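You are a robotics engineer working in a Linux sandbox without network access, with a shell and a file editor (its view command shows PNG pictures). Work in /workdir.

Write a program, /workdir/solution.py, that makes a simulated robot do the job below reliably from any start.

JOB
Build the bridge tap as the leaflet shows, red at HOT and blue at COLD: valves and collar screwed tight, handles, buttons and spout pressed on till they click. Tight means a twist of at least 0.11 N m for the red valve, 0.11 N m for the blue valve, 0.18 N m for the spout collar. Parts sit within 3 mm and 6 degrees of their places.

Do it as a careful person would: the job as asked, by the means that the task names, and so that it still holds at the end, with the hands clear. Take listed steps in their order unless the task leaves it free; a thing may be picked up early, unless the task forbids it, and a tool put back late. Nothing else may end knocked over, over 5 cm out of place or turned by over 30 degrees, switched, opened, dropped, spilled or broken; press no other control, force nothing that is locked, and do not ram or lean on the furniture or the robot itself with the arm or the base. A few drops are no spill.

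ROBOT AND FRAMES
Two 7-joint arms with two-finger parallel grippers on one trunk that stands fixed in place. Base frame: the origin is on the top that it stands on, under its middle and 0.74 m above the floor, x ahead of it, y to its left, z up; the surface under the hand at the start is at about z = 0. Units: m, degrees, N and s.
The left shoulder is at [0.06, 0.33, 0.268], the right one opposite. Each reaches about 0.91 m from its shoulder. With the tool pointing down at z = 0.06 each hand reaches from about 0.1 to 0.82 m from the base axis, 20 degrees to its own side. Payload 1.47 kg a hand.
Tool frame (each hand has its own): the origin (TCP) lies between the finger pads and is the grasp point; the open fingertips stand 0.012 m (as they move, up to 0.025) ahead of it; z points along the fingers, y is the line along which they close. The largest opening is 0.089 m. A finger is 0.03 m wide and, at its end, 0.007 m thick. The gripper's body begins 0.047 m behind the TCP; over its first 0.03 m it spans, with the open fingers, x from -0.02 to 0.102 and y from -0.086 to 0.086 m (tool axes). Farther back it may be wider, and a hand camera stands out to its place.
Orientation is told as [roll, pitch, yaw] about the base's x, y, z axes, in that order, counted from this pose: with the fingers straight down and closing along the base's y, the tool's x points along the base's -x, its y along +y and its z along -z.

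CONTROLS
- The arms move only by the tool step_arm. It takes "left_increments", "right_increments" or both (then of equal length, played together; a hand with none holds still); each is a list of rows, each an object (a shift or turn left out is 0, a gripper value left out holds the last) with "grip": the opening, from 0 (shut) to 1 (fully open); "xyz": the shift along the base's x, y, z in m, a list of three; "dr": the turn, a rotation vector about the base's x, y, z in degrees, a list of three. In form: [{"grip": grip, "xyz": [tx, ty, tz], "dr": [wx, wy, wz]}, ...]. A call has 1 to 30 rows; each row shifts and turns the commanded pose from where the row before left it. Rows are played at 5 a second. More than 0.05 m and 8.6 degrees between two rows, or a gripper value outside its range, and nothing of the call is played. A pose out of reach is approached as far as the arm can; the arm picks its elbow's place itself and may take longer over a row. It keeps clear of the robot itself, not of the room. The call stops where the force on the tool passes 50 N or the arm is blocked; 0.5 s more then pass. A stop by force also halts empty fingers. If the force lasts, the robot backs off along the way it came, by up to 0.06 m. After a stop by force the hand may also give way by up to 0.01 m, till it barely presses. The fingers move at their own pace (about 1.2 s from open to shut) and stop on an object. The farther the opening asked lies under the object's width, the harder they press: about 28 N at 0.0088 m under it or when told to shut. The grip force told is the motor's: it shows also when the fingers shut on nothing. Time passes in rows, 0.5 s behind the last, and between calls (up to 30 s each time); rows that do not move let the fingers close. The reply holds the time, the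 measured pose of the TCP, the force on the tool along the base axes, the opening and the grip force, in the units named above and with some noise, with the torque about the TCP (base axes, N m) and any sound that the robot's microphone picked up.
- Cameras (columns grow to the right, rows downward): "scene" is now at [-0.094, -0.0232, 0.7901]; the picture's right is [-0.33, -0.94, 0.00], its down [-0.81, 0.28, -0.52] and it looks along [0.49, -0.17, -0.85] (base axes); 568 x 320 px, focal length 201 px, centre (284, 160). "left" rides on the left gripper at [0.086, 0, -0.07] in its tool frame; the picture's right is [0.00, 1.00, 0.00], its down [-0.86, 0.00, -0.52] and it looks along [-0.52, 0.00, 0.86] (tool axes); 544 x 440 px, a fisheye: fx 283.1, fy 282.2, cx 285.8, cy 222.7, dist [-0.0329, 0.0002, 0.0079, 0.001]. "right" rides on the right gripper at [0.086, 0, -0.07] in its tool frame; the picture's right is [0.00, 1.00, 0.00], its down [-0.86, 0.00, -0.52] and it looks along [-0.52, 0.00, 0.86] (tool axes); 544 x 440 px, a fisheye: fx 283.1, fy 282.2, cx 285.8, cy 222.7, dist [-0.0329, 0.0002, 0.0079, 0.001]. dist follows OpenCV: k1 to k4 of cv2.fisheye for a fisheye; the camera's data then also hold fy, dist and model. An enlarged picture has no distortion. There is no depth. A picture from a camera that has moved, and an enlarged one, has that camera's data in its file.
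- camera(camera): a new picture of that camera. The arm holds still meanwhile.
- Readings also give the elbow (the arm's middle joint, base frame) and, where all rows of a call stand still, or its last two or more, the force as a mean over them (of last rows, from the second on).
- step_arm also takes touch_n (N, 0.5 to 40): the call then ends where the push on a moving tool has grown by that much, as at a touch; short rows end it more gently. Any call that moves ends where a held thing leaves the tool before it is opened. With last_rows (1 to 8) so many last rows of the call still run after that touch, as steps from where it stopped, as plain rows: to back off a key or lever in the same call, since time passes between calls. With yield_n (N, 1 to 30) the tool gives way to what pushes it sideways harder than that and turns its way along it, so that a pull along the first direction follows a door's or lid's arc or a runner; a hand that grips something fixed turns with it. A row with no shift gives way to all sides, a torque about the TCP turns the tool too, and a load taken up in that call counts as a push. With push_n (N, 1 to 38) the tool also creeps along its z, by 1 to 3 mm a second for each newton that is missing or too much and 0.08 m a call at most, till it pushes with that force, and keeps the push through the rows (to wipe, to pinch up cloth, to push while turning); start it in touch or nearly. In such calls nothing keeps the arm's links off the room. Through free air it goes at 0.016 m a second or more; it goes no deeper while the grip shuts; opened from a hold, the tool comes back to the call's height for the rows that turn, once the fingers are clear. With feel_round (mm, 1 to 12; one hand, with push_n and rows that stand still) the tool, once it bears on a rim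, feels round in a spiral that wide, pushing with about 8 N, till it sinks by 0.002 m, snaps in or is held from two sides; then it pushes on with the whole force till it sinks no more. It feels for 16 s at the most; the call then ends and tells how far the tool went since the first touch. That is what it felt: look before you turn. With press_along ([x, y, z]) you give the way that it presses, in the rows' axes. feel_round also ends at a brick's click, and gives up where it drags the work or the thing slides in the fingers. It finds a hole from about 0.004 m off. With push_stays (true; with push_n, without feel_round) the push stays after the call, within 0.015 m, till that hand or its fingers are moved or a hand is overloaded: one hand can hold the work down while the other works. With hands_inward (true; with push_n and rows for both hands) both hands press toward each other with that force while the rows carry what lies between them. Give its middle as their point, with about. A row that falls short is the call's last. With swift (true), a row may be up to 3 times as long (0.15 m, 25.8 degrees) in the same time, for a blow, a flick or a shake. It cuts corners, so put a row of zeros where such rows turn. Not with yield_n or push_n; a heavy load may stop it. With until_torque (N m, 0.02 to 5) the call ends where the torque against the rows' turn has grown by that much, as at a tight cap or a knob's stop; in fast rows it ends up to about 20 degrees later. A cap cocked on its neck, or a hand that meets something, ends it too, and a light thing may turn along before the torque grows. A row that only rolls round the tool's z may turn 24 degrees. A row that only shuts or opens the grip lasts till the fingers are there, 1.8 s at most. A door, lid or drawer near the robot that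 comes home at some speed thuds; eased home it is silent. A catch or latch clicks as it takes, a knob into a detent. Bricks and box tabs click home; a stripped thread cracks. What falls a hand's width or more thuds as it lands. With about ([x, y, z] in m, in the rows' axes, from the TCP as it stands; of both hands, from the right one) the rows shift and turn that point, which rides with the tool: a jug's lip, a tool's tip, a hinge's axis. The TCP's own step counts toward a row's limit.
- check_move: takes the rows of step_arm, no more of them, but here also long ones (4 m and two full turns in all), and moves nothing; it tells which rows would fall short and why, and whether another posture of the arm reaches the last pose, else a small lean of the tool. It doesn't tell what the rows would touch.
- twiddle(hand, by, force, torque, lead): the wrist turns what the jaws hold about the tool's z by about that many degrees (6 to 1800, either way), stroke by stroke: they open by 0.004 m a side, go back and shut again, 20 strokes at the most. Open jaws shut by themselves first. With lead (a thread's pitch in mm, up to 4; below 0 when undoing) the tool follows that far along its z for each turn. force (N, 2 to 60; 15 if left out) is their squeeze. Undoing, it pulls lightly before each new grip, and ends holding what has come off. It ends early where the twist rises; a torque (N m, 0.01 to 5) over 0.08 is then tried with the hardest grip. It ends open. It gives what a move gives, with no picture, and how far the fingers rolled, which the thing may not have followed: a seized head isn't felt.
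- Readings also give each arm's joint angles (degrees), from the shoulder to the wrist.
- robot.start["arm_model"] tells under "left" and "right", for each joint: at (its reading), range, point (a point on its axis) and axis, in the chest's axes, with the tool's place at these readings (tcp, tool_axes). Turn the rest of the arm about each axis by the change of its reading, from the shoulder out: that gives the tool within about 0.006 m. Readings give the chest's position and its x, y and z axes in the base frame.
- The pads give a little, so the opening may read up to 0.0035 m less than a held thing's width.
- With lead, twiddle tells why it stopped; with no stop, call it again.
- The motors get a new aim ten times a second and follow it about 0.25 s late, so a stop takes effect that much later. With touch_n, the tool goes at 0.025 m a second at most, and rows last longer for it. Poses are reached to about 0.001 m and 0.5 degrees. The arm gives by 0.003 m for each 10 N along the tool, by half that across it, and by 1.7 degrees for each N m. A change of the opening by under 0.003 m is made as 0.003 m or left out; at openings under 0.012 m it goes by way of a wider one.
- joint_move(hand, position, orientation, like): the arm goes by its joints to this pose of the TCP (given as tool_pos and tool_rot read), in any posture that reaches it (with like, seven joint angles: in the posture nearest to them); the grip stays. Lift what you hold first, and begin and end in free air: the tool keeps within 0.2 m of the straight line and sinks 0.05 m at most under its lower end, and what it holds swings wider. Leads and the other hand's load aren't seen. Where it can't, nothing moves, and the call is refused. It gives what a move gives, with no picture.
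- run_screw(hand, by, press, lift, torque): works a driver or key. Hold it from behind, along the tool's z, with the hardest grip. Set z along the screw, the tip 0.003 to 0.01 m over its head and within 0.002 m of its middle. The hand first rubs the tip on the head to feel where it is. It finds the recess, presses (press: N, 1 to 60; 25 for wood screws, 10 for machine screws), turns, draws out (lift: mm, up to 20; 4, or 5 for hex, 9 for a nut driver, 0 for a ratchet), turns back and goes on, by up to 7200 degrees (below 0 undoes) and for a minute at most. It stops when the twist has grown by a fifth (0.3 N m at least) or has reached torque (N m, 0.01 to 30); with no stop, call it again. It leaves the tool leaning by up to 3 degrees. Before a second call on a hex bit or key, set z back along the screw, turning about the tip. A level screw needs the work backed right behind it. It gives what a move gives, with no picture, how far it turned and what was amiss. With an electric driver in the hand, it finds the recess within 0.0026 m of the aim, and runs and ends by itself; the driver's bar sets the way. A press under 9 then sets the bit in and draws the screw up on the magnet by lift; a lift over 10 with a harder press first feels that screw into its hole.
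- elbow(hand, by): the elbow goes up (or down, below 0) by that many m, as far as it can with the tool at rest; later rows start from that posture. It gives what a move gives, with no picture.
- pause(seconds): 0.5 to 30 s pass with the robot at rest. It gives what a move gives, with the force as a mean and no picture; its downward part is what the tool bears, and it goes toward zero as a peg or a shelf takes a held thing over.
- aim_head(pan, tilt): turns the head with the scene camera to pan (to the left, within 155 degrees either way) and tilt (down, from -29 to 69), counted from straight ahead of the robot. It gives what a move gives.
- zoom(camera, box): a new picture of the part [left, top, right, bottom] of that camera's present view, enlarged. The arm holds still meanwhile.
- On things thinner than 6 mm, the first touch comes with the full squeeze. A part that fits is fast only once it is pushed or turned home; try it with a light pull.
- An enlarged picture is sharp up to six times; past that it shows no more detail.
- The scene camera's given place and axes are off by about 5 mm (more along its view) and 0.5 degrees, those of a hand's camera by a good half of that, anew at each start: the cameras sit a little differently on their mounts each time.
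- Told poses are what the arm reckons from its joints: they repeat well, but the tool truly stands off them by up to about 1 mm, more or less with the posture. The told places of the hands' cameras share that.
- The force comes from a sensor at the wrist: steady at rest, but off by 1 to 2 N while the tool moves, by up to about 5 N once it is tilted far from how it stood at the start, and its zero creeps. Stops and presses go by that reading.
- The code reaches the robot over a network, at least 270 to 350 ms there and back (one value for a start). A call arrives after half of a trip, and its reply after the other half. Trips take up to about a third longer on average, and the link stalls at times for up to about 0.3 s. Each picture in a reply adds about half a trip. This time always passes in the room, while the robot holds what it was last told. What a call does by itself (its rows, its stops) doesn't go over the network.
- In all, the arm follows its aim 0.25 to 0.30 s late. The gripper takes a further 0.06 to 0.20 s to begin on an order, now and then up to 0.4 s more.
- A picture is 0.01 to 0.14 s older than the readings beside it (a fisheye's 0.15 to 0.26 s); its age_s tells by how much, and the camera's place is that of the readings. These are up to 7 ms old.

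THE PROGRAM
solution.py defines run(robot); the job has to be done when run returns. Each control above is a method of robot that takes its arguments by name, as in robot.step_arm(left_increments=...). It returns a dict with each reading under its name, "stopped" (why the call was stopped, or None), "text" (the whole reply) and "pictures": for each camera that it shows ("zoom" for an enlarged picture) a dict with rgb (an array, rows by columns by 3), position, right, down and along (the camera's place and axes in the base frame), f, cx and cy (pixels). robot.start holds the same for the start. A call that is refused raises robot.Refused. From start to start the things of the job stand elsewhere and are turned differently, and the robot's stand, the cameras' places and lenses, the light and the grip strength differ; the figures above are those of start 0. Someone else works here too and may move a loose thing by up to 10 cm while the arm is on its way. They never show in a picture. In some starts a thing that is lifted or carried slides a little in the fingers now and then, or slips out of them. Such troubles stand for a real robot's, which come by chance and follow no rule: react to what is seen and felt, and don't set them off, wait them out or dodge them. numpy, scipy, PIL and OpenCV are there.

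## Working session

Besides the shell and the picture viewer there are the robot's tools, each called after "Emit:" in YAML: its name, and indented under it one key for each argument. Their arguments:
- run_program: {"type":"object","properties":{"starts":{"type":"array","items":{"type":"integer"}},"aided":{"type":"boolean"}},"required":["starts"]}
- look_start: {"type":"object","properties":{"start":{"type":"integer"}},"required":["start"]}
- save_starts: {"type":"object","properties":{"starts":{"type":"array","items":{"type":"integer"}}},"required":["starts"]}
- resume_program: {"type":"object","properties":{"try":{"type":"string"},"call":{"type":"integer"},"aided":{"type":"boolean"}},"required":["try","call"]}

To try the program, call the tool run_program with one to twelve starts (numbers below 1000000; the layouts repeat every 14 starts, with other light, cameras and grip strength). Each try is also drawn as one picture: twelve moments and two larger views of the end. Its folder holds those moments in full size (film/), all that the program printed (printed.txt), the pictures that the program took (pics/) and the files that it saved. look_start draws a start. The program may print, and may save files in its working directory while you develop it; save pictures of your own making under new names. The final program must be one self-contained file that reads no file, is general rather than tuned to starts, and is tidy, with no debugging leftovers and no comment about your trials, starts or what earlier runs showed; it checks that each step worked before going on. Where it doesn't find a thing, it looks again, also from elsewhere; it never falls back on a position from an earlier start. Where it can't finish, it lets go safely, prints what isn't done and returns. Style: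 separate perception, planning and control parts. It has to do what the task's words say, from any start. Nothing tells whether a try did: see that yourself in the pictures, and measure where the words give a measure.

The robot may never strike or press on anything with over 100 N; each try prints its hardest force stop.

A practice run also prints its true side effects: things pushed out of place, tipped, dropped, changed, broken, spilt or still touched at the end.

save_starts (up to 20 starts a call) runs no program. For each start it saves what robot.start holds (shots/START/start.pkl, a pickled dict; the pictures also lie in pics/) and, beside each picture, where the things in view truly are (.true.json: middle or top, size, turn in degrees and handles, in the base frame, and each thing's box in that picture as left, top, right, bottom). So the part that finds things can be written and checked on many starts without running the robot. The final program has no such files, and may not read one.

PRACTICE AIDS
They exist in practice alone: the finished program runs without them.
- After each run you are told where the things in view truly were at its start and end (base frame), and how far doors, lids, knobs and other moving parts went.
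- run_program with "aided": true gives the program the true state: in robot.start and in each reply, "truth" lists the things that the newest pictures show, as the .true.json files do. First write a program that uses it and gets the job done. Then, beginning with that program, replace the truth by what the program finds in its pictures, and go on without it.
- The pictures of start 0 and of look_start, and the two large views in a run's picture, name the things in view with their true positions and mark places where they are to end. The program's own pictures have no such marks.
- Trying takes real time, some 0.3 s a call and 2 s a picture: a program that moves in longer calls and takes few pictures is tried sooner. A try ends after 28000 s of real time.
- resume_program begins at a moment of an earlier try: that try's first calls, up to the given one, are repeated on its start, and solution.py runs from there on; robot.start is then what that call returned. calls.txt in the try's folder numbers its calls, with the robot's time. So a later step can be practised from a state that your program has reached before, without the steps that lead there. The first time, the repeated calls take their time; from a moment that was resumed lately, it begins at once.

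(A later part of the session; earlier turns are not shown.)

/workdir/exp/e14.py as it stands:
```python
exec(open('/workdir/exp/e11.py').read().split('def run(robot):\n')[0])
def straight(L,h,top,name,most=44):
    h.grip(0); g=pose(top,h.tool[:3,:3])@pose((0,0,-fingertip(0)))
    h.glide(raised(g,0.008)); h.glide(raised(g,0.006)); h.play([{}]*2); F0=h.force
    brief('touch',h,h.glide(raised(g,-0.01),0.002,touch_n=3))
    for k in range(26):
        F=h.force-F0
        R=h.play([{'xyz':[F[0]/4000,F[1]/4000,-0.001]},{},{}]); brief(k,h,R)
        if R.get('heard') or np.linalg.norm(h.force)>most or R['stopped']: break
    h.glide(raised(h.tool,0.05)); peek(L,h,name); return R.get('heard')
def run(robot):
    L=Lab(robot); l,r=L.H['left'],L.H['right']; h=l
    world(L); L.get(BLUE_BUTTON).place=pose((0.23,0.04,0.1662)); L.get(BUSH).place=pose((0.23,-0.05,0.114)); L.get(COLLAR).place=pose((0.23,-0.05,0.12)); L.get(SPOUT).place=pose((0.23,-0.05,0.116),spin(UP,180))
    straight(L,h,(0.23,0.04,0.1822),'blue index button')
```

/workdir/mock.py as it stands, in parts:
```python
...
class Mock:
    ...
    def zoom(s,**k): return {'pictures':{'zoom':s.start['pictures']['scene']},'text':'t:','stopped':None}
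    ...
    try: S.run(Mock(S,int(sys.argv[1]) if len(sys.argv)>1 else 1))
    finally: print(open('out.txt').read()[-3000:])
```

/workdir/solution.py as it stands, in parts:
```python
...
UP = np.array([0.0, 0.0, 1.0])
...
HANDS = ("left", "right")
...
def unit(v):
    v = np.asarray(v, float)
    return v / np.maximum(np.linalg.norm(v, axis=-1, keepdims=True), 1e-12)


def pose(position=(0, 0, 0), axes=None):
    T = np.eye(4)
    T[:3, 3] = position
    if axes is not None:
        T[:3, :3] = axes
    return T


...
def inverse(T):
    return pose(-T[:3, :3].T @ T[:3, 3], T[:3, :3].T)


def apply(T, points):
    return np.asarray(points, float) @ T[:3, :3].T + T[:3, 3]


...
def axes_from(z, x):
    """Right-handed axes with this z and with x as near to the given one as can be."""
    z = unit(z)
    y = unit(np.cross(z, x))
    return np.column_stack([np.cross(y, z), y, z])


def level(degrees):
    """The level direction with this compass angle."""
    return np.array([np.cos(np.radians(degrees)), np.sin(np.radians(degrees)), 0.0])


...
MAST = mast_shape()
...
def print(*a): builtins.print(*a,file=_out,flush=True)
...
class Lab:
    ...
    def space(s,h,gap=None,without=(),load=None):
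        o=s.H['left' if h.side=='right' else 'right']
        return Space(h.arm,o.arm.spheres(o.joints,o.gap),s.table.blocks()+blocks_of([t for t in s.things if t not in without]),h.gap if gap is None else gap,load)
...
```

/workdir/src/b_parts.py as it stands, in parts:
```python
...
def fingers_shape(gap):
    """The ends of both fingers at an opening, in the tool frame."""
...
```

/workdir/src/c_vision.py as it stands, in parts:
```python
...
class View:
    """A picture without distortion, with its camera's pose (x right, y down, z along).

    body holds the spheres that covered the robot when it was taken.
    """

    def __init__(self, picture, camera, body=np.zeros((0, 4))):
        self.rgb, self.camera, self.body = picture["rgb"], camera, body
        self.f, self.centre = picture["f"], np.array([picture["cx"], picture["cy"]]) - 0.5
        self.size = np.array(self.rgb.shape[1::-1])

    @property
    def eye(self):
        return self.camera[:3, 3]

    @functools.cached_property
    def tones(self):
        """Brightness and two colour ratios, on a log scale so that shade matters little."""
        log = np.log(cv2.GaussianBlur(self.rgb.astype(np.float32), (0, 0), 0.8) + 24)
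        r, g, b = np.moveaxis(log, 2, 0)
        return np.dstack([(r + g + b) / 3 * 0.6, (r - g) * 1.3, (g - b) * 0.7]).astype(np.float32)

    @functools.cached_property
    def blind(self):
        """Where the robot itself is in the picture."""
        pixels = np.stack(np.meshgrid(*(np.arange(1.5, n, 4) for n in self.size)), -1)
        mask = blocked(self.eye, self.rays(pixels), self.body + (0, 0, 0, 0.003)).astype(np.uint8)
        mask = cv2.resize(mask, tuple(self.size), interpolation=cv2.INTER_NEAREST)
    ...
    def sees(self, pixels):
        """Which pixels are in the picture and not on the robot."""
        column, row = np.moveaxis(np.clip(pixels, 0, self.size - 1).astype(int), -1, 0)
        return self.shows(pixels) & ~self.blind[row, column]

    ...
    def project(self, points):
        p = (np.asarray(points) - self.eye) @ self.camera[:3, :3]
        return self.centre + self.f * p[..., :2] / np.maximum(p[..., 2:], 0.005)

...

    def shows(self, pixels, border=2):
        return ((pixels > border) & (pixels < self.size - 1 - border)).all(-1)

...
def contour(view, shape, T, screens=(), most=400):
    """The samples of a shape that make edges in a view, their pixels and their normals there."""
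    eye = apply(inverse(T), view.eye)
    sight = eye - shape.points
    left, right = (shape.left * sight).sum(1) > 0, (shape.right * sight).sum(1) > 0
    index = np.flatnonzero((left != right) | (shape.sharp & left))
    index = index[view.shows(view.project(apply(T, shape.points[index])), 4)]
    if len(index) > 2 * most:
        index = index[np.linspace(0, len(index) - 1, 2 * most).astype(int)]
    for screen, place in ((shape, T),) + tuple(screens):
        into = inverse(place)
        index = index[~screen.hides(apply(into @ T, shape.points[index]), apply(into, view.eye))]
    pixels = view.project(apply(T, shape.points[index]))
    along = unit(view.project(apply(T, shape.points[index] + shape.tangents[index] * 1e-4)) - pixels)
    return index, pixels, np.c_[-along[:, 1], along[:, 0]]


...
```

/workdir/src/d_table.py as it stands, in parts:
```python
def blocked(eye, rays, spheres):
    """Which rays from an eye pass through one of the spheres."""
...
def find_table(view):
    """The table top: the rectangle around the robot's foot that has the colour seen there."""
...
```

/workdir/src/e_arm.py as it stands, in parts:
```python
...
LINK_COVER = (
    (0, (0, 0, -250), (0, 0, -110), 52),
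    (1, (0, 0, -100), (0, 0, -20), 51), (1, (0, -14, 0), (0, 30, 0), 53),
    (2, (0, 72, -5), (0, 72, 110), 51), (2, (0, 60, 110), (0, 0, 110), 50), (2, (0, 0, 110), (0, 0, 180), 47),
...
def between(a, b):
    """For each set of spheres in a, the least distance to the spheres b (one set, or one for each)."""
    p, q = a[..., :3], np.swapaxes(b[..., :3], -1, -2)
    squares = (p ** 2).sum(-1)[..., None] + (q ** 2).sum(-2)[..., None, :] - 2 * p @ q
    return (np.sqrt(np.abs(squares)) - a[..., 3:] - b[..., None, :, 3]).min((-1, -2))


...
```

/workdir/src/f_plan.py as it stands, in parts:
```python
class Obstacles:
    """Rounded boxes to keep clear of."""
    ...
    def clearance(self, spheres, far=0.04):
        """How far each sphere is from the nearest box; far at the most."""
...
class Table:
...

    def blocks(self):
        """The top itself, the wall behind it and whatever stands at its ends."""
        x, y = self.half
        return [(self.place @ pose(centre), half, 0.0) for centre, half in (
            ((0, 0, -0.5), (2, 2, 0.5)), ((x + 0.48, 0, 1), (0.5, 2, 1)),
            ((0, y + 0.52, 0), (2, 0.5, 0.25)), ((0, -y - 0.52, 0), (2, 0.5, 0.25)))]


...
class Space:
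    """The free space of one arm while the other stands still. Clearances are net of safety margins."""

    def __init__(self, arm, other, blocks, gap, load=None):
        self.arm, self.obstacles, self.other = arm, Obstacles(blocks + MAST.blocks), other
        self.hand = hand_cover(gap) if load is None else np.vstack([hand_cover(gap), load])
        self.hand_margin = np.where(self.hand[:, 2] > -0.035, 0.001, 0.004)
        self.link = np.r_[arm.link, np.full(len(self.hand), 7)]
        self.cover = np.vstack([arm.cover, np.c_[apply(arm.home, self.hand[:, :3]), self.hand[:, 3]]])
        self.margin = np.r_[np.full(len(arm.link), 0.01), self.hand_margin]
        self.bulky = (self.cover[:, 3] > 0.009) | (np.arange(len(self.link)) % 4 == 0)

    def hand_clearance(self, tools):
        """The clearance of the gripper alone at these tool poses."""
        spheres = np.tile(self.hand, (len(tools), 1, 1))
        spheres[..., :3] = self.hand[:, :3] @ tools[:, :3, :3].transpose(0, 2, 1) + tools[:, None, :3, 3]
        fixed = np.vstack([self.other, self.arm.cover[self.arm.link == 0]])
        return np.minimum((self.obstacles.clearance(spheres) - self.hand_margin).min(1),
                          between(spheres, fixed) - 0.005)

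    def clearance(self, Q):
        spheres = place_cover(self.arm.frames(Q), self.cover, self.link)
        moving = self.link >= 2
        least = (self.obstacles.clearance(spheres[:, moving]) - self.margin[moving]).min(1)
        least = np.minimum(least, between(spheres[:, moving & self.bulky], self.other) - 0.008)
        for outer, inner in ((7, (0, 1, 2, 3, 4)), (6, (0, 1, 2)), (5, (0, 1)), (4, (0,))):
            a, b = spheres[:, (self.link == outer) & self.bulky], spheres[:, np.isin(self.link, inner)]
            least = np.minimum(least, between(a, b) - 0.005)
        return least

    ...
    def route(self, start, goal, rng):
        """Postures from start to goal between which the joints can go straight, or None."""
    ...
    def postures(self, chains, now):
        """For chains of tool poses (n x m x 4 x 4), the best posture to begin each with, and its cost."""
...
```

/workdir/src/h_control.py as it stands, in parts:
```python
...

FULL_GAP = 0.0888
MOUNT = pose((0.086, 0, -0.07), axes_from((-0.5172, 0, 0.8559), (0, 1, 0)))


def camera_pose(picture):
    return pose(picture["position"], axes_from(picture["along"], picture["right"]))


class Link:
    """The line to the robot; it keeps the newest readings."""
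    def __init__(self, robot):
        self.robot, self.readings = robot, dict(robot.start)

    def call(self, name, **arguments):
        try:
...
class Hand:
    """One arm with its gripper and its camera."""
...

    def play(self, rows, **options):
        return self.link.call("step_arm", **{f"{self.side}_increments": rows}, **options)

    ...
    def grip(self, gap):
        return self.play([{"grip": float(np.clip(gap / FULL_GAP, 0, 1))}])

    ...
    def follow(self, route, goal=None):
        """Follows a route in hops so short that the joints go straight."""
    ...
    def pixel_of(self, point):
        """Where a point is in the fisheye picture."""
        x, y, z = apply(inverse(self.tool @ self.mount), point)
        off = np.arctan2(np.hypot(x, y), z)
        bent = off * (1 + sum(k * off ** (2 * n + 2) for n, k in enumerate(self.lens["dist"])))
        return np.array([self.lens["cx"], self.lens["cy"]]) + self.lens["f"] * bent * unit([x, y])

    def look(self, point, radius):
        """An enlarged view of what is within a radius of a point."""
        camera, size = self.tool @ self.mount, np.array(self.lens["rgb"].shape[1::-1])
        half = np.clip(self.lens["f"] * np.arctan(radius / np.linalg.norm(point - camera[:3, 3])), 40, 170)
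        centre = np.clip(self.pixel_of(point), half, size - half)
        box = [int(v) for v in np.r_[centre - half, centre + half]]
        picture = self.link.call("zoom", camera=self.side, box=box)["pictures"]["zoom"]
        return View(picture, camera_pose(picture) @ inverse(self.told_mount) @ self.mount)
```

```bash
cd /workdir; python3 - <<'EOF'
p='/workdir/src/c_vision.py'; s=open(p).read()
s=s.replace('''    body holds the spheres that covered the robot when it was taken.
    """

    def __init__(self, picture, camera, body=np.zeros((0, 4))):
        self.rgb, self.camera, self.body = picture["rgb"], camera, body
''','''    body holds spheres that covered the robot when it was taken, screens the shapes and poses
    of the fingers in front of the camera.
    """

    def __init__(self, picture, camera, body=np.zeros((0, 4)), screens=()):
        self.rgb, self.camera, self.body, self.screens = picture["rgb"], camera, body, tuple(screens)
''')
s=s.replace('''    index = index[view.shows(view.project(apply(T, shape.points[index])), 4)]
''','''    index = index[view.sees(view.project(apply(T, shape.points[index])))]
''')
s=s.replace("((shape, T),) + tuple(screens):","((shape, T), *screens, *view.screens):")
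s=s.replace("def shows(self, pixels, border=2):\n        return ((pixels > border) & (pixels < self.size - 1 - border)).all(-1)","def shows(self, pixels):\n        return ((pixels > 2) & (pixels < self.size - 3)).all(-1)")
open(p,'w').write(s)

p='/workdir/src/e_arm.py'; s=open(p).read()
s=s.replace('''    (0, (0, 0, -250), (0, 0, -110), 52),
''','''    (0, (0, 0, -250), (0, 0, -110), 52), (0, (0, 0, -275), (0, 0, -275), 66), (0, (-60, 0, -235), (-85, 0, -235), 30),
''')
open(p,'w').write(s)

p='/workdir/src/f_plan.py'; s=open(p).read()
s=s.replace('''    """The free space of one arm while the other stands still. Clearances are net of safety margins."""

    def __init__(self, arm, other, blocks, gap, load=None):
        self.arm, self.obstacles, self.other = arm, Obstacles(blocks + MAST.blocks), other
''','''    """The free space of one arm while the other stands still. Clearances are net of safety margins.

    Elbow and hand stay above floor, for as long as it is not known what stands on the table.
    """

    def __init__(self, arm, other, blocks, gap, load=None, floor=-1.0):
        self.arm, self.obstacles, self.other, self.floor = arm, Obstacles(blocks + MAST.blocks), other, floor
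''')
s=s.replace('''        least = np.minimum(least, between(spheres[:, moving & self.bulky], self.other) - 0.008)
''','''        least = np.minimum(least, between(spheres[:, moving & self.bulky], self.other) - 0.008)
        least = np.minimum(least, (spheres[..., 2] - spheres[..., 3])[:, self.link >= 3].min(1) - self.floor)
''')
s=s.replace('''    def blocks(self):
        """The top itself''','''    def cells(self, spacing):
        """Points spread evenly over the top."""
        x, y = (np.arange(spacing - half, half - spacing / 2, spacing) for half in self.half)
        return apply(self.place, np.stack(np.meshgrid(x, y, [0.0]), -1).reshape(-1, 3))

    def blocks(self):
        """The top itself''')
open(p,'w').write(s)

p='/workdir/src/h_control.py'; s=open(p).read()
s=s.replace('''FULL_GAP = 0.0888
MOUNT = pose((0.086, 0, -0.07), axes_from((-0.5172, 0, 0.8559), (0, 1, 0)))
''','''FULL_GAP = 0.0888
''')
s=s.replace('''        self.robot, self.readings = robot, dict(robot.start)
''','''        self.robot, self.readings = robot, dict(robot.start)
        self.hands = [Hand(self, side) for side in HANDS]
''')
s=s.replace('''    def play(self, rows, **options):''','''    @property
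    def other(self):
        return next(hand for hand in self.link.hands if hand is not self)

    @property
    def spheres(self):
        return self.arm.spheres(self.joints, self.gap)

    def play(self, rows, **options):''')
old=s[s.index("    def look(self"):]
new='''    def zoom(self, centre, half):
        """An enlarged view of a square of the fisheye picture."""
        centre = np.clip(centre, half, np.array(self.lens["rgb"].shape[1::-1]) - half)
        box = [int(v) for v in np.r_[centre - half, centre + half]]
        picture = self.link.call("zoom", camera=self.side, box=box)["pictures"]["zoom"]
        tool, own = camera_pose(picture) @ inverse(self.told_mount), self.spheres
        own = own[np.linalg.norm(own[:, :3] - apply(tool, (0, 0, 0.01)), axis=1) > 0.04 + 0.3 * self.gap]
        return View(picture, tool @ self.mount, np.vstack([own, self.other.spheres]),
                    [(fingers_shape(self.gap), tool)])

    def look(self, point, radius):
        """An enlarged view of what is within a radius of a point."""
        distance = np.linalg.norm(point - (self.tool @ self.mount)[:3, 3])
        return self.zoom(self.pixel_of(point), np.clip(self.lens["f"] * np.arctan(radius / distance), 40, 170))

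    def look_about(self):
        """Four views that together show most of what the camera can."""
        centre, half = np.array([self.lens["cx"], self.lens["cy"]]), 0.35 * self.lens["f"]
        return [self.zoom(centre + 0.97 * half * np.array(corner), half)
                for corner in itertools.product((-1, 1), (-1, 1))]


'''
s=s.replace(old,new); open(p,'w').write(s)
EOF
cat > src/g_look.py <<'EOF'
MOUNT = pose((0.086, 0, -0.07), axes_from((-0.5172, 0, 0.8559), (0, 1, 0)))


def in_sight(camera, spheres, obstacles, cells):
    """Which points of the table a hand's camera would see from a pose."""
    eye, local = camera[:3, 3], apply(inverse(camera), cells)
    seen = (np.abs(local[:, :2]).max(1) < 0.85 * local[:, 2]) & ~blocked(eye, unit(cells - eye), spheres)
    share = np.array([0.03, 0.06, 0.1, 0.15, 0.21])[:, None, None] / eye[2]
    along = np.pad(cells[seen] * (1 - share) + eye * share, ((0, 0), (0, 0), (0, 1)), constant_values=0.008)
    seen[seen] = (obstacles.clearance(along, 0.001) > 0).all(0)
    return seen


def best_lookout(space, now, table, cells, interest):
    """The posture from which a hand sees most of what is of interest: its gain, itself and the cells seen."""
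    eyes = table.cells(0.14) + UP * 0.5
    eyes = eyes[np.linalg.norm(eyes - space.arm.shoulder, axis=1) < 0.7]
    cameras = np.array([pose(eye, axes_from(-UP, level(turn))) for eye in eyes for turn in range(0, 360, 45)])
    tools, gripper = cameras @ inverse(MOUNT), space.hand[space.hand[:, 3] > 0.009]
    gains = np.array([interest @ in_sight(camera, np.vstack([np.c_[apply(tool, gripper[:, :3]), gripper[:, 3]],
                                                             space.other]), space.obstacles, cells)
                      for camera, tool in zip(cameras, tools)])
    gains[space.hand_clearance(tools) < 0.01] = 0
    best = (0.0, None, None)
    for batch in np.array_split(np.argsort(-gains), max(1, len(gains) // 24)):
        if gains[batch[0]] * 0.85 <= best[0]:
            break
        for camera, posture, cost in zip(cameras[batch], *space.postures(tools[batch, None], now)):
            if np.isfinite(cost):
                body = np.vstack([space.arm.spheres(posture, 0.08), space.other])
                seen = in_sight(camera, body, space.obstacles, cells)
                best = max(best, (interest @ seen / (1 + 0.1 * cost), posture, seen), key=lambda found: found[0])
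    return best


EOF
cat > exp/s1.py <<'EOF'
import pickle,time
def run(robot):
    link=Link(robot); p=robot.start['pictures']['scene']; rng=np.random.default_rng(0); log=[]
    table=find_table(View(p,camera_pose(p),np.vstack([h.spheres for h in link.hands])))
    cells=table.cells(0.035); interest=np.exp(-(np.linalg.norm(cells-(0.25,-0.15,0),axis=1)/0.7)**2)
    def keep(tag,h,v): log.append(dict(tag=tag,hand=h.side,rgb=v.rgb,f=v.f,cx=v.centre[0]+.5,cy=v.centre[1]+.5,tool=v.camera@inverse(h.mount),mount=h.mount,gap=h.gap,body=v.body,q=h.joints))
    for k,h in enumerate(link.hands*2):
        t=time.process_time(); sp=Space(h.arm,h.other.spheres,table.blocks(),h.gap,floor=0.27)
        gain,q,seen=best_lookout(sp,h.joints,table,cells,interest); route=sp.route(h.joints,q,rng)
        print(h.side,round(gain/interest.sum(),2),np.round(q),(h.arm.tool([q])[0]@MOUNT)[:3,3].round(2),len(route),'%.1fs'%(time.process_time()-t))
        h.follow(route); h.play([{}]); interest=interest*np.where(seen,0.1,1)
        for v in h.look_about(): keep('tile%d'%k,h,v)
        if k<2:
            for gap in (FULL_GAP,0.03,0):
                h.grip(gap); h.play([{}]); keep('finger',h,h.look(apply(h.tool,(0,0,0.005)),0.03+gap/2))
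            h.grip(0)
    pickle.dump(dict(log=log,table=(table.place,table.half)),open('log.pkl','wb'))
EOF
cat src/*.py exp/s1.py > solution.py; sed -i "s/    finally: print(open('out.txt').read()\[-3000:\])/    finally:\n        if os.path.exists('out.txt'): print(open('out.txt').read()[-3000:]); os.remove('out.txt')/" mock.py; rm -f /tmp/mock/out.txt; for i in 0 2 4; do python3 mock.py $i; done
```

```text
left 0.64 [  4.   1.  38.  94.  31.  88. -95.] [ 0.3 -0.1  0.5] 2 0.9s
right 0.57 [-39. -14.  37. 111. -15.  58.  49.] [ 0.59 -0.41  0.5 ] 2 1.0s
left 0.51 [ -8. -32.  72.  96.  -0. 103. 103.] [ 0.21 -0.    0.5 ] 2 1.0s
right 0.23 [  40.  -51.  -17.  127.    4.  130. -145.] [ 0.1 -0.3  0.5] 2 2.7s
left 0.63 [ 74.  -4.   2. 101. -31.  77.  82.] [ 0.33 -0.11  0.5 ] 2 0.7s
right 0.56 [-46. -46.  22. 132. -12.  76.  63.] [ 0.33 -0.53  0.5 ] 2 1.2s
left 0.57 [ 65.  17.  -5.  68. -16. 122. 145.] [0.33 0.03 0.5 ] 2 0.8s
right 0.27 [-94. -22.  69.  94.   6. 122. 151.] [ 0.33 -0.39  0.5 ] 2 3.4s
left 0.59 [ 94.  10.  -1.  83. -31.  89.  94.] [ 0.2  -0.19  0.5 ] 3 1.1s
right 0.47 [ 63. -20. -14. 119.  18.  58. -48.] [0.33 0.09 0.5 ] 2 0.8s
left 0.23 [ -45.   -6.   -8.   97.   19.  114. -139.] [0.33 0.51 0.5 ] 4 1.8s
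right 0.71 [ 32. -28.   0. 118. -27. 105. 118.] [ 0.34 -0.33  0.5 ] 2 1.0s
```

```bash
cd /workdir; sed -i 's/axis=1) < 0.7\]/axis=1) < 0.55]/' src/g_look.py; cat src/*.py exp/s1.py > solution.py; for i in 0 4; do python3 mock.py $i; done
```

```text
left 0.64 [  4.   1.  38.  94.  31.  88. -95.] [ 0.3 -0.1  0.5] 2 1.0s
right 0.54 [-23. -31.  33. 122.  -9.  66.  56.] [ 0.5  -0.31  0.5 ] 2 1.1s
left 0.43 [ 14. -24.  54. 101.   5. 122. 153.] [0.11 0.1  0.5 ] 2 0.8s
right 0.4 [-24. -30.   9. 128. -13.  55.  34.] [ 0.49 -0.5   0.5 ] 2 1.0s
left 0.58 [ 53. -43. -23. 131.  11.  72. -59.] [0.33 0.09 0.5 ] 2 1.2s
right 0.63 [ 32. -28.   0. 118. -27. 105. 118.] [ 0.34 -0.33  0.5 ] 2 1.1s
left 0.55 [ 55. -17.  -8. 108. -24. 112. 134.] [0.33 0.23 0.5 ] 2 1.0s
right 0.35 [ -38.  -10.   -9.  102.   21.  111. -133.] [ 0.34 -0.47  0.5 ] 2 2.4s
```

Emit:
run_program:
  starts: [14,16,17,18,19,20,21,22,23,24,25,29]

```text
start 14: the program crashed; ended at 0 s after 0 calls; force stops 0; side effects: none; picture: runs/021_start14/film.png
truly, at the start (base frame, m): valve shroud middle [0.413, -0.673, 0.016], turned -138.0 degrees; valve shroud middle [0.315, -0.503, 0.016], turned 49.0 degrees; nylon bush middle [0.271, -0.341, 0.013], turned -16.0 degrees; red valve middle [0.173, -0.208, 0.012], turned -105.0 degrees; cross handle middle [0.067, -0.176, 0.011], turned -37.0 degrees; red index button middle [0.294, -0.117, 0.008], turned -53.0 degrees; blue valve middle [0.138, -0.073, 0.012], turned -141.0 degrees; cross handle middle [0.125, 0.043, 0.011], turned -45.0 degrees; blue index button middle [0.303, -0.062, 0.008], turned 56.0 degrees; spout collar middle [0.413, -0.165, 0.013], turned -97.0 degrees; swan neck spout middle [0.719, -0.425, 0.092], turned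 45.0 degrees; leaflet middle [0.534, -0.062, 0.133], turned -47.0 degrees
truly, at the end (base frame, m): valve shroud middle [0.413, -0.673, 0.016], turned -138.0 degrees; valve shroud middle [0.315, -0.503, 0.016], turned 49.0 degrees; nylon bush middle [0.271, -0.341, 0.013], turned -16.0 degrees; red valve middle [0.173, -0.208, 0.012], turned -105.0 degrees; cross handle middle [0.067, -0.176, 0.011], turned -37.0 degrees; red index button middle [0.294, -0.117, 0.008], turned -53.0 degrees; blue valve middle [0.138, -0.073, 0.012], turned -141.0 degrees; cross handle middle [0.125, 0.043, 0.011], turned -45.0 degrees; blue index button middle [0.303, -0.062, 0.008], turned 56.0 degrees; spout collar middle [0.413, -0.165, 0.013], turned -97.0 degrees; swan neck spout middle [0.719, -0.425, 0.092], turned 45.0 degrees; leaflet middle [0.534, -0.062, 0.133], turned -47.0 degrees
Traceback (most recent call last):
  File "solution.py", line 1146, in run
    gain,q,seen=best_lookout(sp,h.joints,table,cells,interest); route=sp.route(h.joints,q,rng)
                                                                      ~~~~~~~~^^^^^^^^^^^^^^^^
  File "solution.py", line 852, in route
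    need = min(0.015, self.clearance(np.array([start, goal])).min() - 0.002)
                                     ~~~~~~~~^^^^^^^^^^^^^^^
ValueError: setting an array element with a sequence. The requested array has an inhomogeneous shape after 1 dimensions. The detected shape was (2,) + inhomogeneous part.

start 16: the program ran to its end; ended at 51 s after 47 calls; force stops 0; side effects: none; picture: runs/021_start16/film.png
truly, at the start (base frame, m): valve shroud middle [0.189, -0.573, 0.016], turned 59.0 degrees; valve shroud middle [0.388, -0.447, 0.016], turned 158.0 degrees; nylon bush middle [0.188, -0.452, 0.013], turned 63.0 degrees; red valve middle [0.12, 0.01, 0.012], turned -49.0 degrees; cross handle middle [0.203, 0.194, 0.011], turned 30.0 degrees; red index button middle [0.396, -0.056, 0.008], turned 78.0 degrees; blue valve middle [0.18, 0.077, 0.012], turned 78.0 degrees; cross handle middle [0.382, 0.031, 0.011], turned 180.0 degrees; blue index button middle [0.28, -0.018, 0.008], turned -91.0 degrees; spout collar middle [0.307, -0.355, 0.013], turned -40.0 degrees; swan neck spout middle [0.32, -0.667, 0.092], turned 29.0 degrees; leaflet middle [0.57, -0.151, 0.133], turned -92.0 degrees; spout block middle [0.309, -0.648, 0.02], turned 29.0 degrees; valve block middle [0.202, 0.005, 0.01], turned -100.0 degrees
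truly, at the end (base frame, m): valve shroud middle [0.189, -0.573, 0.016], turned 59.0 degrees; valve shroud middle [0.388, -0.447, 0.016], turned 158.0 degrees; nylon bush middle [0.188, -0.452, 0.013], turned 63.0 degrees; red valve middle [0.12, 0.01, 0.012], turned -49.0 degrees; cross handle middle [0.203, 0.194, 0.011], turned 30.0 degrees; red index button middle [0.396, -0.056, 0.008], turned 78.0 degrees; blue valve middle [0.18, 0.077, 0.012], turned 78.0 degrees; cross handle middle [0.382, 0.031, 0.011], turned 180.0 degrees; blue index button middle [0.28, -0.018, 0.008], turned -91.0 degrees; spout collar middle [0.307, -0.355, 0.013], turned -40.0 degrees; swan neck spout middle [0.32, -0.667, 0.092], turned 29.0 degrees; spout block middle [0.309, -0.648, 0.02], turned 29.0 degrees; valve block middle [0.202, 0.005, 0.01], turned -100.0 degrees; leaflet middle [0.57, -0.151, 0.133], turned -92.0 degrees
left 0.59 [ 47. -43.   0. 138.  -1.  54.   3.] [0.35 0.03 0.5 ] 2 0.9s
right 0.65 [-29. -38.  13. 129. -22.  79.  74.] [ 0.35 -0.53  0.5 ] 2 1.0s
left 0.49 [ 44. -31.  16. 125. -20.  69.  64.] [0.35 0.03 0.5 ] 2 0.8s
right 0.3 [-28.   7.   5.  81. -14. 120. 153.] [ 0.35 -0.53  0.5 ] 2 2.3s

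start 17: the program ran to its end; ended at 55 s after 48 calls; force stops 0; side effects: none; picture: runs/021_start17/film.png
truly, at the start (base frame, m): valve shroud middle [0.39, -0.142, 0.016], turned -138.0 degrees; valve shroud middle [0.599, -0.341, 0.016], turned 57.0 degrees; nylon bush middle [0.421, -0.445, 0.013], turned -55.0 degrees; red valve middle [0.223, -0.179, 0.012], turned 111.0 degrees; cross handle middle [0.028, -0.208, 0.011], turned 84.0 degrees; red index button middle [0.314, -0.072, 0.008], turned -61.0 degrees; blue valve middle [0.141, -0.056, 0.012], turned 37.0 degrees; cross handle middle [0.171, 0.032, 0.011], turned 55.0 degrees; blue index button middle [0.213, -0.066, 0.008], turned 149.0 degrees; spout collar middle [0.52, -0.412, 0.013], turned -120.0 degrees; swan neck spout middle [0.618, -0.562, 0.092], turned 23.0 degrees; leaflet middle [0.575, -0.031, 0.133], turned -28.0 degrees; valve block middle [0.133, -0.108, 0.01], turned -32.0 degrees
truly, at the end (base frame, m): valve shroud middle [0.39, -0.142, 0.016], turned -138.0 degrees; valve shroud middle [0.599, -0.341, 0.016], turned 57.0 degrees; nylon bush middle [0.421, -0.445, 0.013], turned -55.0 degrees; red valve middle [0.223, -0.179, 0.012], turned 111.0 degrees; cross handle middle [0.028, -0.208, 0.011], turned 84.0 degrees; red index button middle [0.314, -0.072, 0.008], turned -61.0 degrees; blue valve middle [0.141, -0.056, 0.012], turned 37.0 degrees; cross handle middle [0.171, 0.032, 0.011], turned 55.0 degrees; blue index button middle [0.213, -0.066, 0.008], turned 149.0 degrees; spout collar middle [0.52, -0.412, 0.013], turned -120.0 degrees; swan neck spout middle [0.618, -0.562, 0.092], turned 23.0 degrees; leaflet middle [0.575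, -0.031, 0.133], turned -28.0 degrees; spout block middle [0.609, -0.542, 0.02], turned 23.0 degrees
left 0.58 [   5.  -24.   28.  114.   41.   96. -104.] [ 0.22 -0.03  0.5 ] 2 1.0s
right 0.64 [-24. -29.  31. 121. -11.  64.  55.] [ 0.51 -0.33  0.5 ] 2 1.0s
left 0.38 [   8.    8.   25.   81.   15.  117. -142.] [0.32 0.07 0.5 ] 2 0.7s
right 0.4 [-40.  -3.  -2.  99.  31.  84. -91.] [ 0.51 -0.53  0.5 ] 2 1.0s

start 18: the program ran to its end; ended at 61 s after 47 calls; force stops 0; side effects: none; picture: runs/021_start18/film.png
truly, at the start (base frame, m): valve shroud middle [0.159, -0.151, 0.016], turned 4.0 degrees; valve shroud middle [0.178, -0.378, 0.016], turned -108.0 degrees; nylon bush middle [0.147, -0.098, 0.013], turned -77.0 degrees; red valve middle [0.12, 0.174, 0.012], turned -142.0 degrees; cross handle middle [0.191, 0.393, 0.011], turned -107.0 degrees; red index button middle [0.309, 0.017, 0.008], turned -170.0 degrees; blue valve middle [0.264, 0.226, 0.012], turned -2.0 degrees; cross handle middle [0.282, 0.297, 0.011], turned -61.0 degrees; blue index button middle [0.305, 0.136, 0.008], turned -6.0 degrees; spout collar middle [0.298, -0.271, 0.013], turned -148.0 degrees; swan neck spout middle [0.362, -0.427, 0.092], turned -27.0 degrees; valve block middle [0.2, 0.2, 0.01], turned -90.0 degrees; leaflet middle [0.54, -0.07, 0.133], turned -87.0 degrees
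truly, at the end (base frame, m): valve shroud middle [0.159, -0.151, 0.016], turned 4.0 degrees; valve shroud middle [0.178, -0.378, 0.016], turned -108.0 degrees; nylon bush middle [0.147, -0.098, 0.013], turned -77.0 degrees; red valve middle [0.12, 0.174, 0.012], turned -142.0 degrees; cross handle middle [0.191, 0.393, 0.011], turned -107.0 degrees; red index button middle [0.309, 0.017, 0.008], turned -170.0 degrees; blue valve middle [0.264, 0.226, 0.012], turned -2.0 degrees; cross handle middle [0.282, 0.297, 0.011], turned -61.0 degrees; blue index button middle [0.305, 0.136, 0.008], turned -6.0 degrees; spout collar middle [0.298, -0.271, 0.013], turned -148.0 degrees; swan neck spout middle [0.362, -0.427, 0.092], turned -27.0 degrees; spout block middle [0.371, -0.408, 0.02], turned -27.0 degrees; valve block middle [0.2, 0.2, 0.01], turned -90.0 degrees
left 0.58 [ 67. -46. -30. 131.   2.  70. -49.] [0.33 0.08 0.5 ] 2 0.9s
right 0.62 [ 30. -29.   0. 119. -27. 105. 117.] [ 0.34 -0.34  0.5 ] 2 1.1s
left 0.53 [ 56. -16.  -7. 107. -23. 112. 135.] [0.33 0.22 0.5 ] 2 1.0s
right 0.33 [ -40.   -9.   -9.  100.   20.  111. -134.] [ 0.34 -0.48  0.5 ] 2 2.0s

start 19: the program ran to its end; ended at 55 s after 46 calls; force stops 0; side effects: none; picture: runs/021_start19/film.png
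truly, at the start (base frame, m): valve shroud middle [0.006, -0.539, 0.016], turned -163.0 degrees; valve shroud middle [0.056, -0.176, 0.016], turned 7.0 degrees; nylon bush middle [0.389, -0.366, 0.013], turned 46.0 degrees; red valve middle [0.212, 0.037, 0.041], turned -95.0 degrees; cross handle middle [0.095, 0.207, 0.011], turned 19.0 degrees; red index button middle [0.28, 0.078, 0.008], turned -87.0 degrees; blue valve middle [0.127, 0.092, 0.012], turned 116.0 degrees; cross handle middle [0.457, 0.145, 0.011], turned 69.0 degrees; blue index button middle [0.406, 0.072, 0.008], turned -68.0 degrees; spout collar middle [0.292, -0.344, 0.013], turned -136.0 degrees; swan neck spout middle [0.262, -0.579, 0.092], turned -21.0 degrees; leaflet middle [0.548, -0.243, 0.133], turned -93.0 degrees; spout block middle [0.27, -0.558, 0.02], turned -21.0 degrees; valve block middle [0.214, 0.065, 0.01], turned -95.0 degrees
truly, at the end (base frame, m): valve shroud middle [0.006, -0.539, 0.016], turned -163.0 degrees; valve shroud middle [0.056, -0.176, 0.016], turned 7.0 degrees; nylon bush middle [0.389, -0.366, 0.013], turned 46.0 degrees; red valve middle [0.212, 0.037, 0.041], turned -95.0 degrees; cross handle middle [0.095, 0.207, 0.011], turned 19.0 degrees; red index button middle [0.28, 0.078, 0.008], turned -87.0 degrees; blue valve middle [0.127, 0.092, 0.012], turned 116.0 degrees; cross handle middle [0.457, 0.145, 0.011], turned 69.0 degrees; blue index button middle [0.406, 0.072, 0.008], turned -68.0 degrees; spout collar middle [0.292, -0.344, 0.013], turned -136.0 degrees; swan neck spout middle [0.262, -0.579, 0.092], turned -21.0 degrees; spout block middle [0.27, -0.558, 0.02], turned -21.0 degrees
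left 0.64 [  23.   -6.   -3.   99.   28.  100. -113.] [0.36 0.06 0.5 ] 2 0.7s
right 0.58 [  8. -17.  30. 106. -17. 107. 124.] [ 0.35 -0.22  0.5 ] 2 1.0s
left 0.5 [ -17.  -23.  -10.  115.   24.  101. -114.] [0.37 0.34 0.5 ] 2 0.9s
right 0.29 [ -44.   -7.   -8.   98.   20.  113. -137.] [ 0.33 -0.5   0.5 ] 2 2.1s

start 20: the program ran to its end; ended at 59 s after 47 calls; force stops 0; side effects: none; picture: runs/021_start20/film.png
truly, at the start (base frame, m): valve shroud middle [0.207, -0.257, 0.016], turned -38.0 degrees; valve shroud middle [0.351, -0.069, 0.016], turned 45.0 degrees; nylon bush middle [0.253, -0.468, 0.013], turned 16.0 degrees; red valve middle [0.08, 0.135, 0.012], turned 32.0 degrees; cross handle middle [0.209, 0.378, 0.011], turned 112.0 degrees; red index button middle [0.322, 0.192, 0.008], turned 164.0 degrees; blue valve middle [0.053, 0.221, 0.012], turned -68.0 degrees; cross handle middle [0.35, 0.389, 0.011], turned 128.0 degrees; blue index button middle [0.353, 0.233, 0.008], turned -3.0 degrees; spout collar middle [0.323, -0.227, 0.013], turned 165.0 degrees; swan neck spout middle [0.384, -0.395, 0.092], turned 37.0 degrees; leaflet middle [0.502, 0.052, 0.133], turned -87.0 degrees; spout block middle [0.371, -0.377, 0.02], turned 37.0 degrees
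truly, at the end (base frame, m): valve shroud middle [0.207, -0.257, 0.016], turned -38.0 degrees; valve shroud middle [0.351, -0.069, 0.016], turned 45.0 degrees; nylon bush middle [0.253, -0.468, 0.013], turned 16.0 degrees; red valve middle [0.08, 0.135, 0.012], turned 32.0 degrees; cross handle middle [0.209, 0.378, 0.011], turned 112.0 degrees; red index button middle [0.322, 0.192, 0.008], turned 164.0 degrees; blue valve middle [0.053, 0.221, 0.012], turned -68.0 degrees; cross handle middle [0.35, 0.389, 0.011], turned 128.0 degrees; blue index button middle [0.353, 0.233, 0.008], turned -3.0 degrees; spout collar middle [0.323, -0.227, 0.013], turned 165.0 degrees; swan neck spout middle [0.384, -0.395, 0.092], turned 37.0 degrees; leaflet middle [0.502, 0.052, 0.133], turned -87.0 degrees; valve block middle [0.118, 0.174, 0.01], turned -76.0 degrees
left 0.63 [ 80. -18.  12. 113. -28.  86.  93.] [ 0.2  -0.05  0.5 ] 2 1.0s
right 0.5 [ 71. -33. -26. 117. -36. 115. 132.] [ 0.34 -0.33  0.5 ] 2 0.8s
left 0.61 [ 55. -17.  -7. 108. -24. 111. 134.] [0.33 0.23 0.5 ] 2 0.9s
right 0.26 [ 84. -67.   8. 140. -25. 103.  81.] [ 0.2  -0.19  0.5 ] 2 2.6s

start 21: the program ran to its end; ended at 50 s after 46 calls; force stops 0; side effects: none; picture: runs/021_start21/film.png
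truly, at the start (base frame, m): valve shroud middle [0.128, -0.615, 0.016], turned 63.0 degrees; valve shroud middle [0.086, -0.458, 0.016], turned 165.0 degrees; nylon bush middle [0.381, -0.43, 0.013], turned -54.0 degrees; red valve middle [0.128, -0.072, 0.012], turned -173.0 degrees; cross handle middle [0.171, 0.145, 0.011], turned 37.0 degrees; red index button middle [0.275, -0.01, 0.008], turned 16.0 degrees; blue valve middle [0.146, -0.001, 0.012], turned -18.0 degrees; cross handle middle [0.278, 0.1, 0.011], turned -9.0 degrees; blue index button middle [0.313, -0.022, 0.008], turned 179.0 degrees; spout collar middle [0.292, -0.445, 0.013], turned -168.0 degrees; swan neck spout middle [0.371, -0.635, 0.092], turned -3.0 degrees; leaflet middle [0.487, -0.167, 0.133], turned -84.0 degrees; valve block middle [0.2, 0.0, 0.01], turned -90.0 degrees; spout block middle [0.372, -0.613, 0.02], turned -3.0 degrees
truly, at the end (base frame, m): valve shroud middle [0.128, -0.615, 0.016], turned 63.0 degrees; valve shroud middle [0.086, -0.458, 0.016], turned 165.0 degrees; nylon bush middle [0.381, -0.43, 0.013], turned -54.0 degrees; red valve middle [0.128, -0.072, 0.012], turned -173.0 degrees; cross handle middle [0.171, 0.145, 0.011], turned 37.0 degrees; red index button middle [0.275, -0.01, 0.008], turned 16.0 degrees; blue valve middle [0.146, -0.001, 0.012], turned -18.0 degrees; cross handle middle [0.278, 0.1, 0.011], turned -9.0 degrees; blue index button middle [0.313, -0.022, 0.008], turned 179.0 degrees; spout collar middle [0.292, -0.445, 0.013], turned -168.0 degrees; swan neck spout middle [0.371, -0.635, 0.092], turned -3.0 degrees; leaflet middle [0.487, -0.167, 0.133], turned -84.0 degrees
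left 0.59 [ 39. -32.  -8. 127.  23.  69. -64.] [0.34 0.03 0.5 ] 2 0.8s
right 0.69 [-29. -38.  13. 129. -22.  79.  75.] [ 0.35 -0.53  0.5 ] 2 0.8s
left 0.47 [  -0.  -33.  -19.  121.   20.   98. -104.] [0.34 0.31 0.5 ] 2 0.8s
right 0.38 [ -5. -35.  17. 124. -21.  95.  98.] [ 0.35 -0.39  0.5 ] 2 2.2s

start 22: the program ran to its end; ended at 52 s after 46 calls; force stops 0; side effects: none; picture: runs/021_start22/film.png
truly, at the start (base frame, m): valve shroud middle [0.469, -0.286, 0.016], turned 77.0 degrees; valve shroud middle [0.563, -0.299, 0.016], turned -111.0 degrees; nylon bush middle [0.367, -0.61, 0.013], turned 139.0 degrees; red valve middle [0.186, -0.214, 0.012], turned 123.0 degrees; cross handle middle [0.013, -0.197, 0.011], turned -112.0 degrees; red index button middle [0.308, -0.02, 0.008], turned 40.0 degrees; blue valve middle [0.087, -0.152, 0.041], turned -36.0 degrees; cross handle middle [0.137, 0.053, 0.011], turned 90.0 degrees; blue index button middle [0.116, -0.069, 0.008], turned 69.0 degrees; spout collar middle [0.444, -0.483, 0.013], turned -122.0 degrees; swan neck spout middle [0.732, -0.44, 0.092], turned 83.0 degrees; leaflet middle [0.549, -0.021, 0.133], turned -59.0 degrees; valve block middle [0.11, -0.168, 0.01], turned -36.0 degrees; spout block middle [0.71, -0.437, 0.02], turned 83.0 degrees
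truly, at the end (base frame, m): valve shroud middle [0.469, -0.286, 0.016], turned 77.0 degrees; valve shroud middle [0.563, -0.299, 0.016], turned -111.0 degrees; nylon bush middle [0.367, -0.61, 0.013], turned 139.0 degrees; red valve middle [0.186, -0.214, 0.012], turned 123.0 degrees; cross handle middle [0.013, -0.197, 0.011], turned -112.0 degrees; red index button middle [0.308, -0.02, 0.008], turned 40.0 degrees; blue valve middle [0.087, -0.152, 0.041], turned -36.0 degrees; cross handle middle [0.137, 0.053, 0.011], turned 90.0 degrees; blue index button middle [0.116, -0.069, 0.008], turned 69.0 degrees; spout collar middle [0.444, -0.483, 0.013], turned -122.0 degrees; swan neck spout middle [0.732, -0.44, 0.092], turned 83.0 degrees; spout block middle [0.71, -0.437, 0.02], turned 83.0 degrees
left 0.6 [ -20.   12.   54.   84.   21.   95. -101.] [ 0.4  -0.01  0.5 ] 2 0.9s
right 0.54 [-20. -29.  31. 122. -11.  66.  58.] [ 0.5  -0.31  0.5 ] 2 1.1s
left 0.49 [ -20.  -61.   22.  130.   46.  129. -124.] [0.11 0.08 0.5 ] 2 0.7s
right 0.39 [-24. -28.   8. 126. -13.  54.  35.] [ 0.5  -0.51  0.5 ] 2 0.7s

start 23: the program ran to its end; ended at 54 s after 48 calls; force stops 0; side effects: none; picture: runs/021_start23/film.png
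truly, at the start (base frame, m): valve shroud middle [0.421, -0.497, 0.016], turned 9.0 degrees; valve shroud middle [0.09, -0.718, 0.016], turned 24.0 degrees; nylon bush middle [0.117, -0.629, 0.013], turned 83.0 degrees; red valve middle [0.161, -0.067, 0.014], turned -154.0 degrees; cross handle middle [0.221, 0.141, 0.011], turned -136.0 degrees; red index button middle [0.32, -0.152, 0.008], turned -61.0 degrees; blue valve middle [0.218, 0.003, 0.012], turned 15.0 degrees; cross handle middle [0.371, 0.081, 0.011], turned 64.0 degrees; blue index button middle [0.313, -0.004, 0.008], turned -74.0 degrees; spout collar middle [0.183, -0.48, 0.013], turned 55.0 degrees; swan neck spout middle [0.359, -0.621, 0.092], turned -34.0 degrees; leaflet middle [0.57, -0.216, 0.133], turned -109.0 degrees; spout block middle [0.372, -0.603, 0.02], turned -34.0 degrees; valve block middle [0.18, -0.017, 0.01], turned -66.0 degrees
truly, at the end (base frame, m): valve shroud middle [0.421, -0.497, 0.016], turned 9.0 degrees; valve shroud middle [0.09, -0.718, 0.016], turned 24.0 degrees; nylon bush middle [0.117, -0.629, 0.013], turned 83.0 degrees; red valve middle [0.161, -0.067, 0.014], turned -154.0 degrees; cross handle middle [0.221, 0.141, 0.011], turned -136.0 degrees; red index button middle [0.32, -0.152, 0.008], turned -61.0 degrees; blue valve middle [0.218, 0.003, 0.012], turned 15.0 degrees; cross handle middle [0.371, 0.081, 0.011], turned 64.0 degrees; blue index button middle [0.313, -0.004, 0.008], turned -74.0 degrees; spout collar middle [0.183, -0.48, 0.013], turned 55.0 degrees; swan neck spout middle [0.359, -0.621, 0.092], turned -34.0 degrees; leaflet middle [0.57, -0.216, 0.133], turned -109.0 degrees; spout block middle [0.372, -0.603, 0.02],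 turned -34.0 degrees
left 0.59 [ 16. -32.   7. 126.  34.  76. -74.] [0.35 0.04 0.5 ] 2 1.1s
right 0.69 [-26. -40.  13. 130. -22.  81.  77.] [ 0.34 -0.52  0.5 ] 2 1.1s
left 0.45 [  -1.  -30.  -20.  120.   20.   99. -106.] [0.35 0.32 0.5 ] 2 0.7s
right 0.39 [-114.  -47.   68.   89.   20.  129.  130.] [ 0.34 -0.38  0.5 ] 2 2.3s

start 24: the program ran to its end; ended at 60 s after 48 calls; force stops 0; side effects: none; picture: runs/021_start24/film.png
truly, at the start (base frame, m): valve shroud middle [0.161, -0.06, 0.016], turned 126.0 degrees; valve shroud middle [0.346, -0.181, 0.016], turned -164.0 degrees; nylon bush middle [0.155, -0.212, 0.013], turned -19.0 degrees; red valve middle [0.141, 0.142, 0.012], turned -26.0 degrees; cross handle middle [0.29, 0.396, 0.011], turned 110.0 degrees; red index button middle [0.141, 0.004, 0.008], turned 96.0 degrees; blue valve middle [0.275, 0.291, 0.012], turned 28.0 degrees; cross handle middle [0.407, 0.347, 0.011], turned 66.0 degrees; blue index button middle [0.354, 0.252, 0.008], turned -123.0 degrees; spout collar middle [0.199, -0.324, 0.013], turned -38.0 degrees; swan neck spout middle [0.356, -0.465, 0.092], turned 14.0 degrees; leaflet middle [0.556, -0.026, 0.133], turned -101.0 degrees; valve block middle [0.259, 0.223, 0.01], turned -67.0 degrees
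truly, at the end (base frame, m): valve shroud middle [0.161, -0.06, 0.016], turned 126.0 degrees; valve shroud middle [0.346, -0.181, 0.016], turned -164.0 degrees; nylon bush middle [0.155, -0.212, 0.013], turned -19.0 degrees; red valve middle [0.141, 0.142, 0.012], turned -26.0 degrees; cross handle middle [0.29, 0.396, 0.011], turned 110.0 degrees; red index button middle [0.141, 0.004, 0.008], turned 96.0 degrees; blue valve middle [0.275, 0.291, 0.012], turned 28.0 degrees; cross handle middle [0.407, 0.347, 0.011], turned 66.0 degrees; blue index button middle [0.354, 0.252, 0.008], turned -123.0 degrees; spout collar middle [0.199, -0.324, 0.013], turned -38.0 degrees; swan neck spout middle [0.356, -0.465, 0.092], turned 14.0 degrees; spout block middle [0.35, -0.444, 0.02], turned 14.0 degrees; valve block middle [0.259, 0.223, 0.01], turned -67.0 degrees; leaflet middle [0.556, -0.026, 0.133], turned -101.0 degrees
left 0.58 [ 52. -43. -23. 131.  11.  72. -59.] [0.33 0.09 0.5 ] 2 0.7s
right 0.63 [ 55. -30. -15. 118. -32. 111. 127.] [ 0.34 -0.33  0.5 ] 2 0.7s
left 0.52 [ 55. -17.  -8. 108. -24. 111. 133.] [0.34 0.24 0.5 ] 2 0.8s
right 0.34 [ -39.  -12.   -9.  103.   20.  111. -134.] [ 0.33 -0.46  0.5 ] 2 2.1s

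start 25: the program ran to its end; ended at 56 s after 47 calls; force stops 0; side effects: none; picture: runs/021_start25/film.png
truly, at the start (base frame, m): valve shroud middle [0.308, -0.295, 0.016], turned -93.0 degrees; valve shroud middle [0.09, -0.664, 0.016], turned 180.0 degrees; nylon bush middle [0.181, -0.491, 0.013], turned 1.0 degrees; red valve middle [0.105, -0.072, 0.012], turned -35.0 degrees; cross handle middle [0.172, 0.173, 0.011], turned 58.0 degrees; red index button middle [0.305, -0.091, 0.008], turned 160.0 degrees; blue valve middle [0.118, -0.014, 0.012], turned -149.0 degrees; cross handle middle [0.376, 0.07, 0.011], turned -27.0 degrees; blue index button middle [0.241, -0.095, 0.008], turned 171.0 degrees; spout collar middle [0.297, -0.407, 0.013], turned 65.0 degrees; swan neck spout middle [0.259, -0.687, 0.092], turned 6.0 degrees; leaflet middle [0.466, -0.224, 0.133], turned -84.0 degrees; valve block middle [0.2, 0.0, 0.01], turned -90.0 degrees; spout block middle [0.256, -0.665, 0.02], turned 6.0 degrees
truly, at the end (base frame, m): valve shroud middle [0.308, -0.295, 0.016], turned -93.0 degrees; valve shroud middle [0.09, -0.664, 0.016], turned 180.0 degrees; nylon bush middle [0.181, -0.491, 0.013], turned 1.0 degrees; red valve middle [0.105, -0.072, 0.012], turned -35.0 degrees; cross handle middle [0.172, 0.173, 0.011], turned 58.0 degrees; red index button middle [0.305, -0.091, 0.008], turned 160.0 degrees; blue valve middle [0.118, -0.014, 0.012], turned -149.0 degrees; cross handle middle [0.376, 0.07, 0.011], turned -27.0 degrees; blue index button middle [0.241, -0.095, 0.008], turned 171.0 degrees; spout collar middle [0.297, -0.407, 0.013], turned 65.0 degrees; swan neck spout middle [0.259, -0.687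, 0.092], turned 6.0 degrees; leaflet middle [0.466, -0.224, 0.133], turned -84.0 degrees
left 0.59 [ 47. -35. -14. 129.  19.  68. -60.] [0.34 0.03 0.5 ] 2 0.7s
right 0.68 [-27. -40.  12. 130. -22.  81.  75.] [ 0.34 -0.53  0.5 ] 2 1.1s
left 0.44 [  -2.  -33.  -19.  122.   20.   99. -106.] [0.34 0.31 0.5 ] 2 0.7s
right 0.36 [ -28.  -23.   -9.  114.   22.  107. -123.] [ 0.33 -0.38  0.5 ] 2 2.4s

start 29: the program ran to its end; ended at 54 s after 46 calls; force stops 0; side effects: none; picture: runs/021_start29/film.png
truly, at the start (base frame, m): valve shroud middle [0.108, -0.185, 0.016], turned 39.0 degrees; valve shroud middle [0.371, -0.097, 0.016], turned 42.0 degrees; nylon bush middle [0.535, -0.325, 0.013], turned 41.0 degrees; red valve middle [0.113, 0.092, 0.012], turned -107.0 degrees; cross handle middle [0.226, 0.371, 0.011], turned -83.0 degrees; red index button middle [0.299, 0.042, 0.008], turned -1.0 degrees; blue valve middle [0.115, 0.192, 0.012], turned -179.0 degrees; cross handle middle [0.379, 0.111, 0.011], turned 74.0 degrees; blue index button middle [0.291, 0.095, 0.008], turned -177.0 degrees; spout collar middle [0.305, -0.199, 0.013], turned 147.0 degrees; swan neck spout middle [0.219, -0.471, 0.092], turned -35.0 degrees; leaflet middle [0.573, 0.011, 0.133], turned -81.0 degrees; spout block middle [0.231, -0.453, 0.02], turned -35.0 degrees; valve block middle [0.2, 0.2, 0.01], turned -90.0 degrees
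truly, at the end (base frame, m): valve shroud middle [0.108, -0.185, 0.016], turned 39.0 degrees; valve shroud middle [0.371, -0.097, 0.016], turned 42.0 degrees; nylon bush middle [0.535, -0.325, 0.013], turned 41.0 degrees; red valve middle [0.113, 0.092, 0.012], turned -107.0 degrees; cross handle middle [0.226, 0.371, 0.011], turned -83.0 degrees; red index button middle [0.299, 0.042, 0.008], turned -1.0 degrees; blue valve middle [0.115, 0.192, 0.012], turned -179.0 degrees; cross handle middle [0.379, 0.111, 0.011], turned 74.0 degrees; blue index button middle [0.291, 0.095, 0.008], turned -177.0 degrees; spout collar middle [0.305, -0.199, 0.013], turned 147.0 degrees; swan neck spout middle [0.219, -0.471, 0.092], turned -35.0 degrees; spout block middle [0.231, -0.453, 0.02], turned -35.0 degrees; valve block middle [0.2, 0.2, 0.01], turned -90.0 degrees; leaflet middle [0.573, 0.011, 0.133], turned -81.0 degrees
left 0.6 [ 72. -12.   1. 109. -31.  75.  79.] [ 0.34 -0.07  0.5 ] 2 1.1s
right 0.49 [ 68. -35. -25. 119. -38. 115. 130.] [ 0.34 -0.35  0.5 ] 2 0.9s
left 0.66 [ 56. -14.  -7. 105. -23. 112. 135.] [0.33 0.21 0.5 ] 2 1.0s
right 0.26 [ 62. -51.  -5. 130. -24. 127. 139.] [ 0.2  -0.35  0.5 ] 2 1.8s
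```

```bash
cd /workdir; ls runs | tail -12 | tr '\n' ' '; du -sh runs; df -h . | tail -1
```

```text
021_start14 021_start16 021_start17 021_start18 021_start19 021_start20 021_start21 021_start22 021_start23 021_start24 021_start25 021_start29 814M	runs
/dev/vda        252G  2.2G   79G   3% /
```

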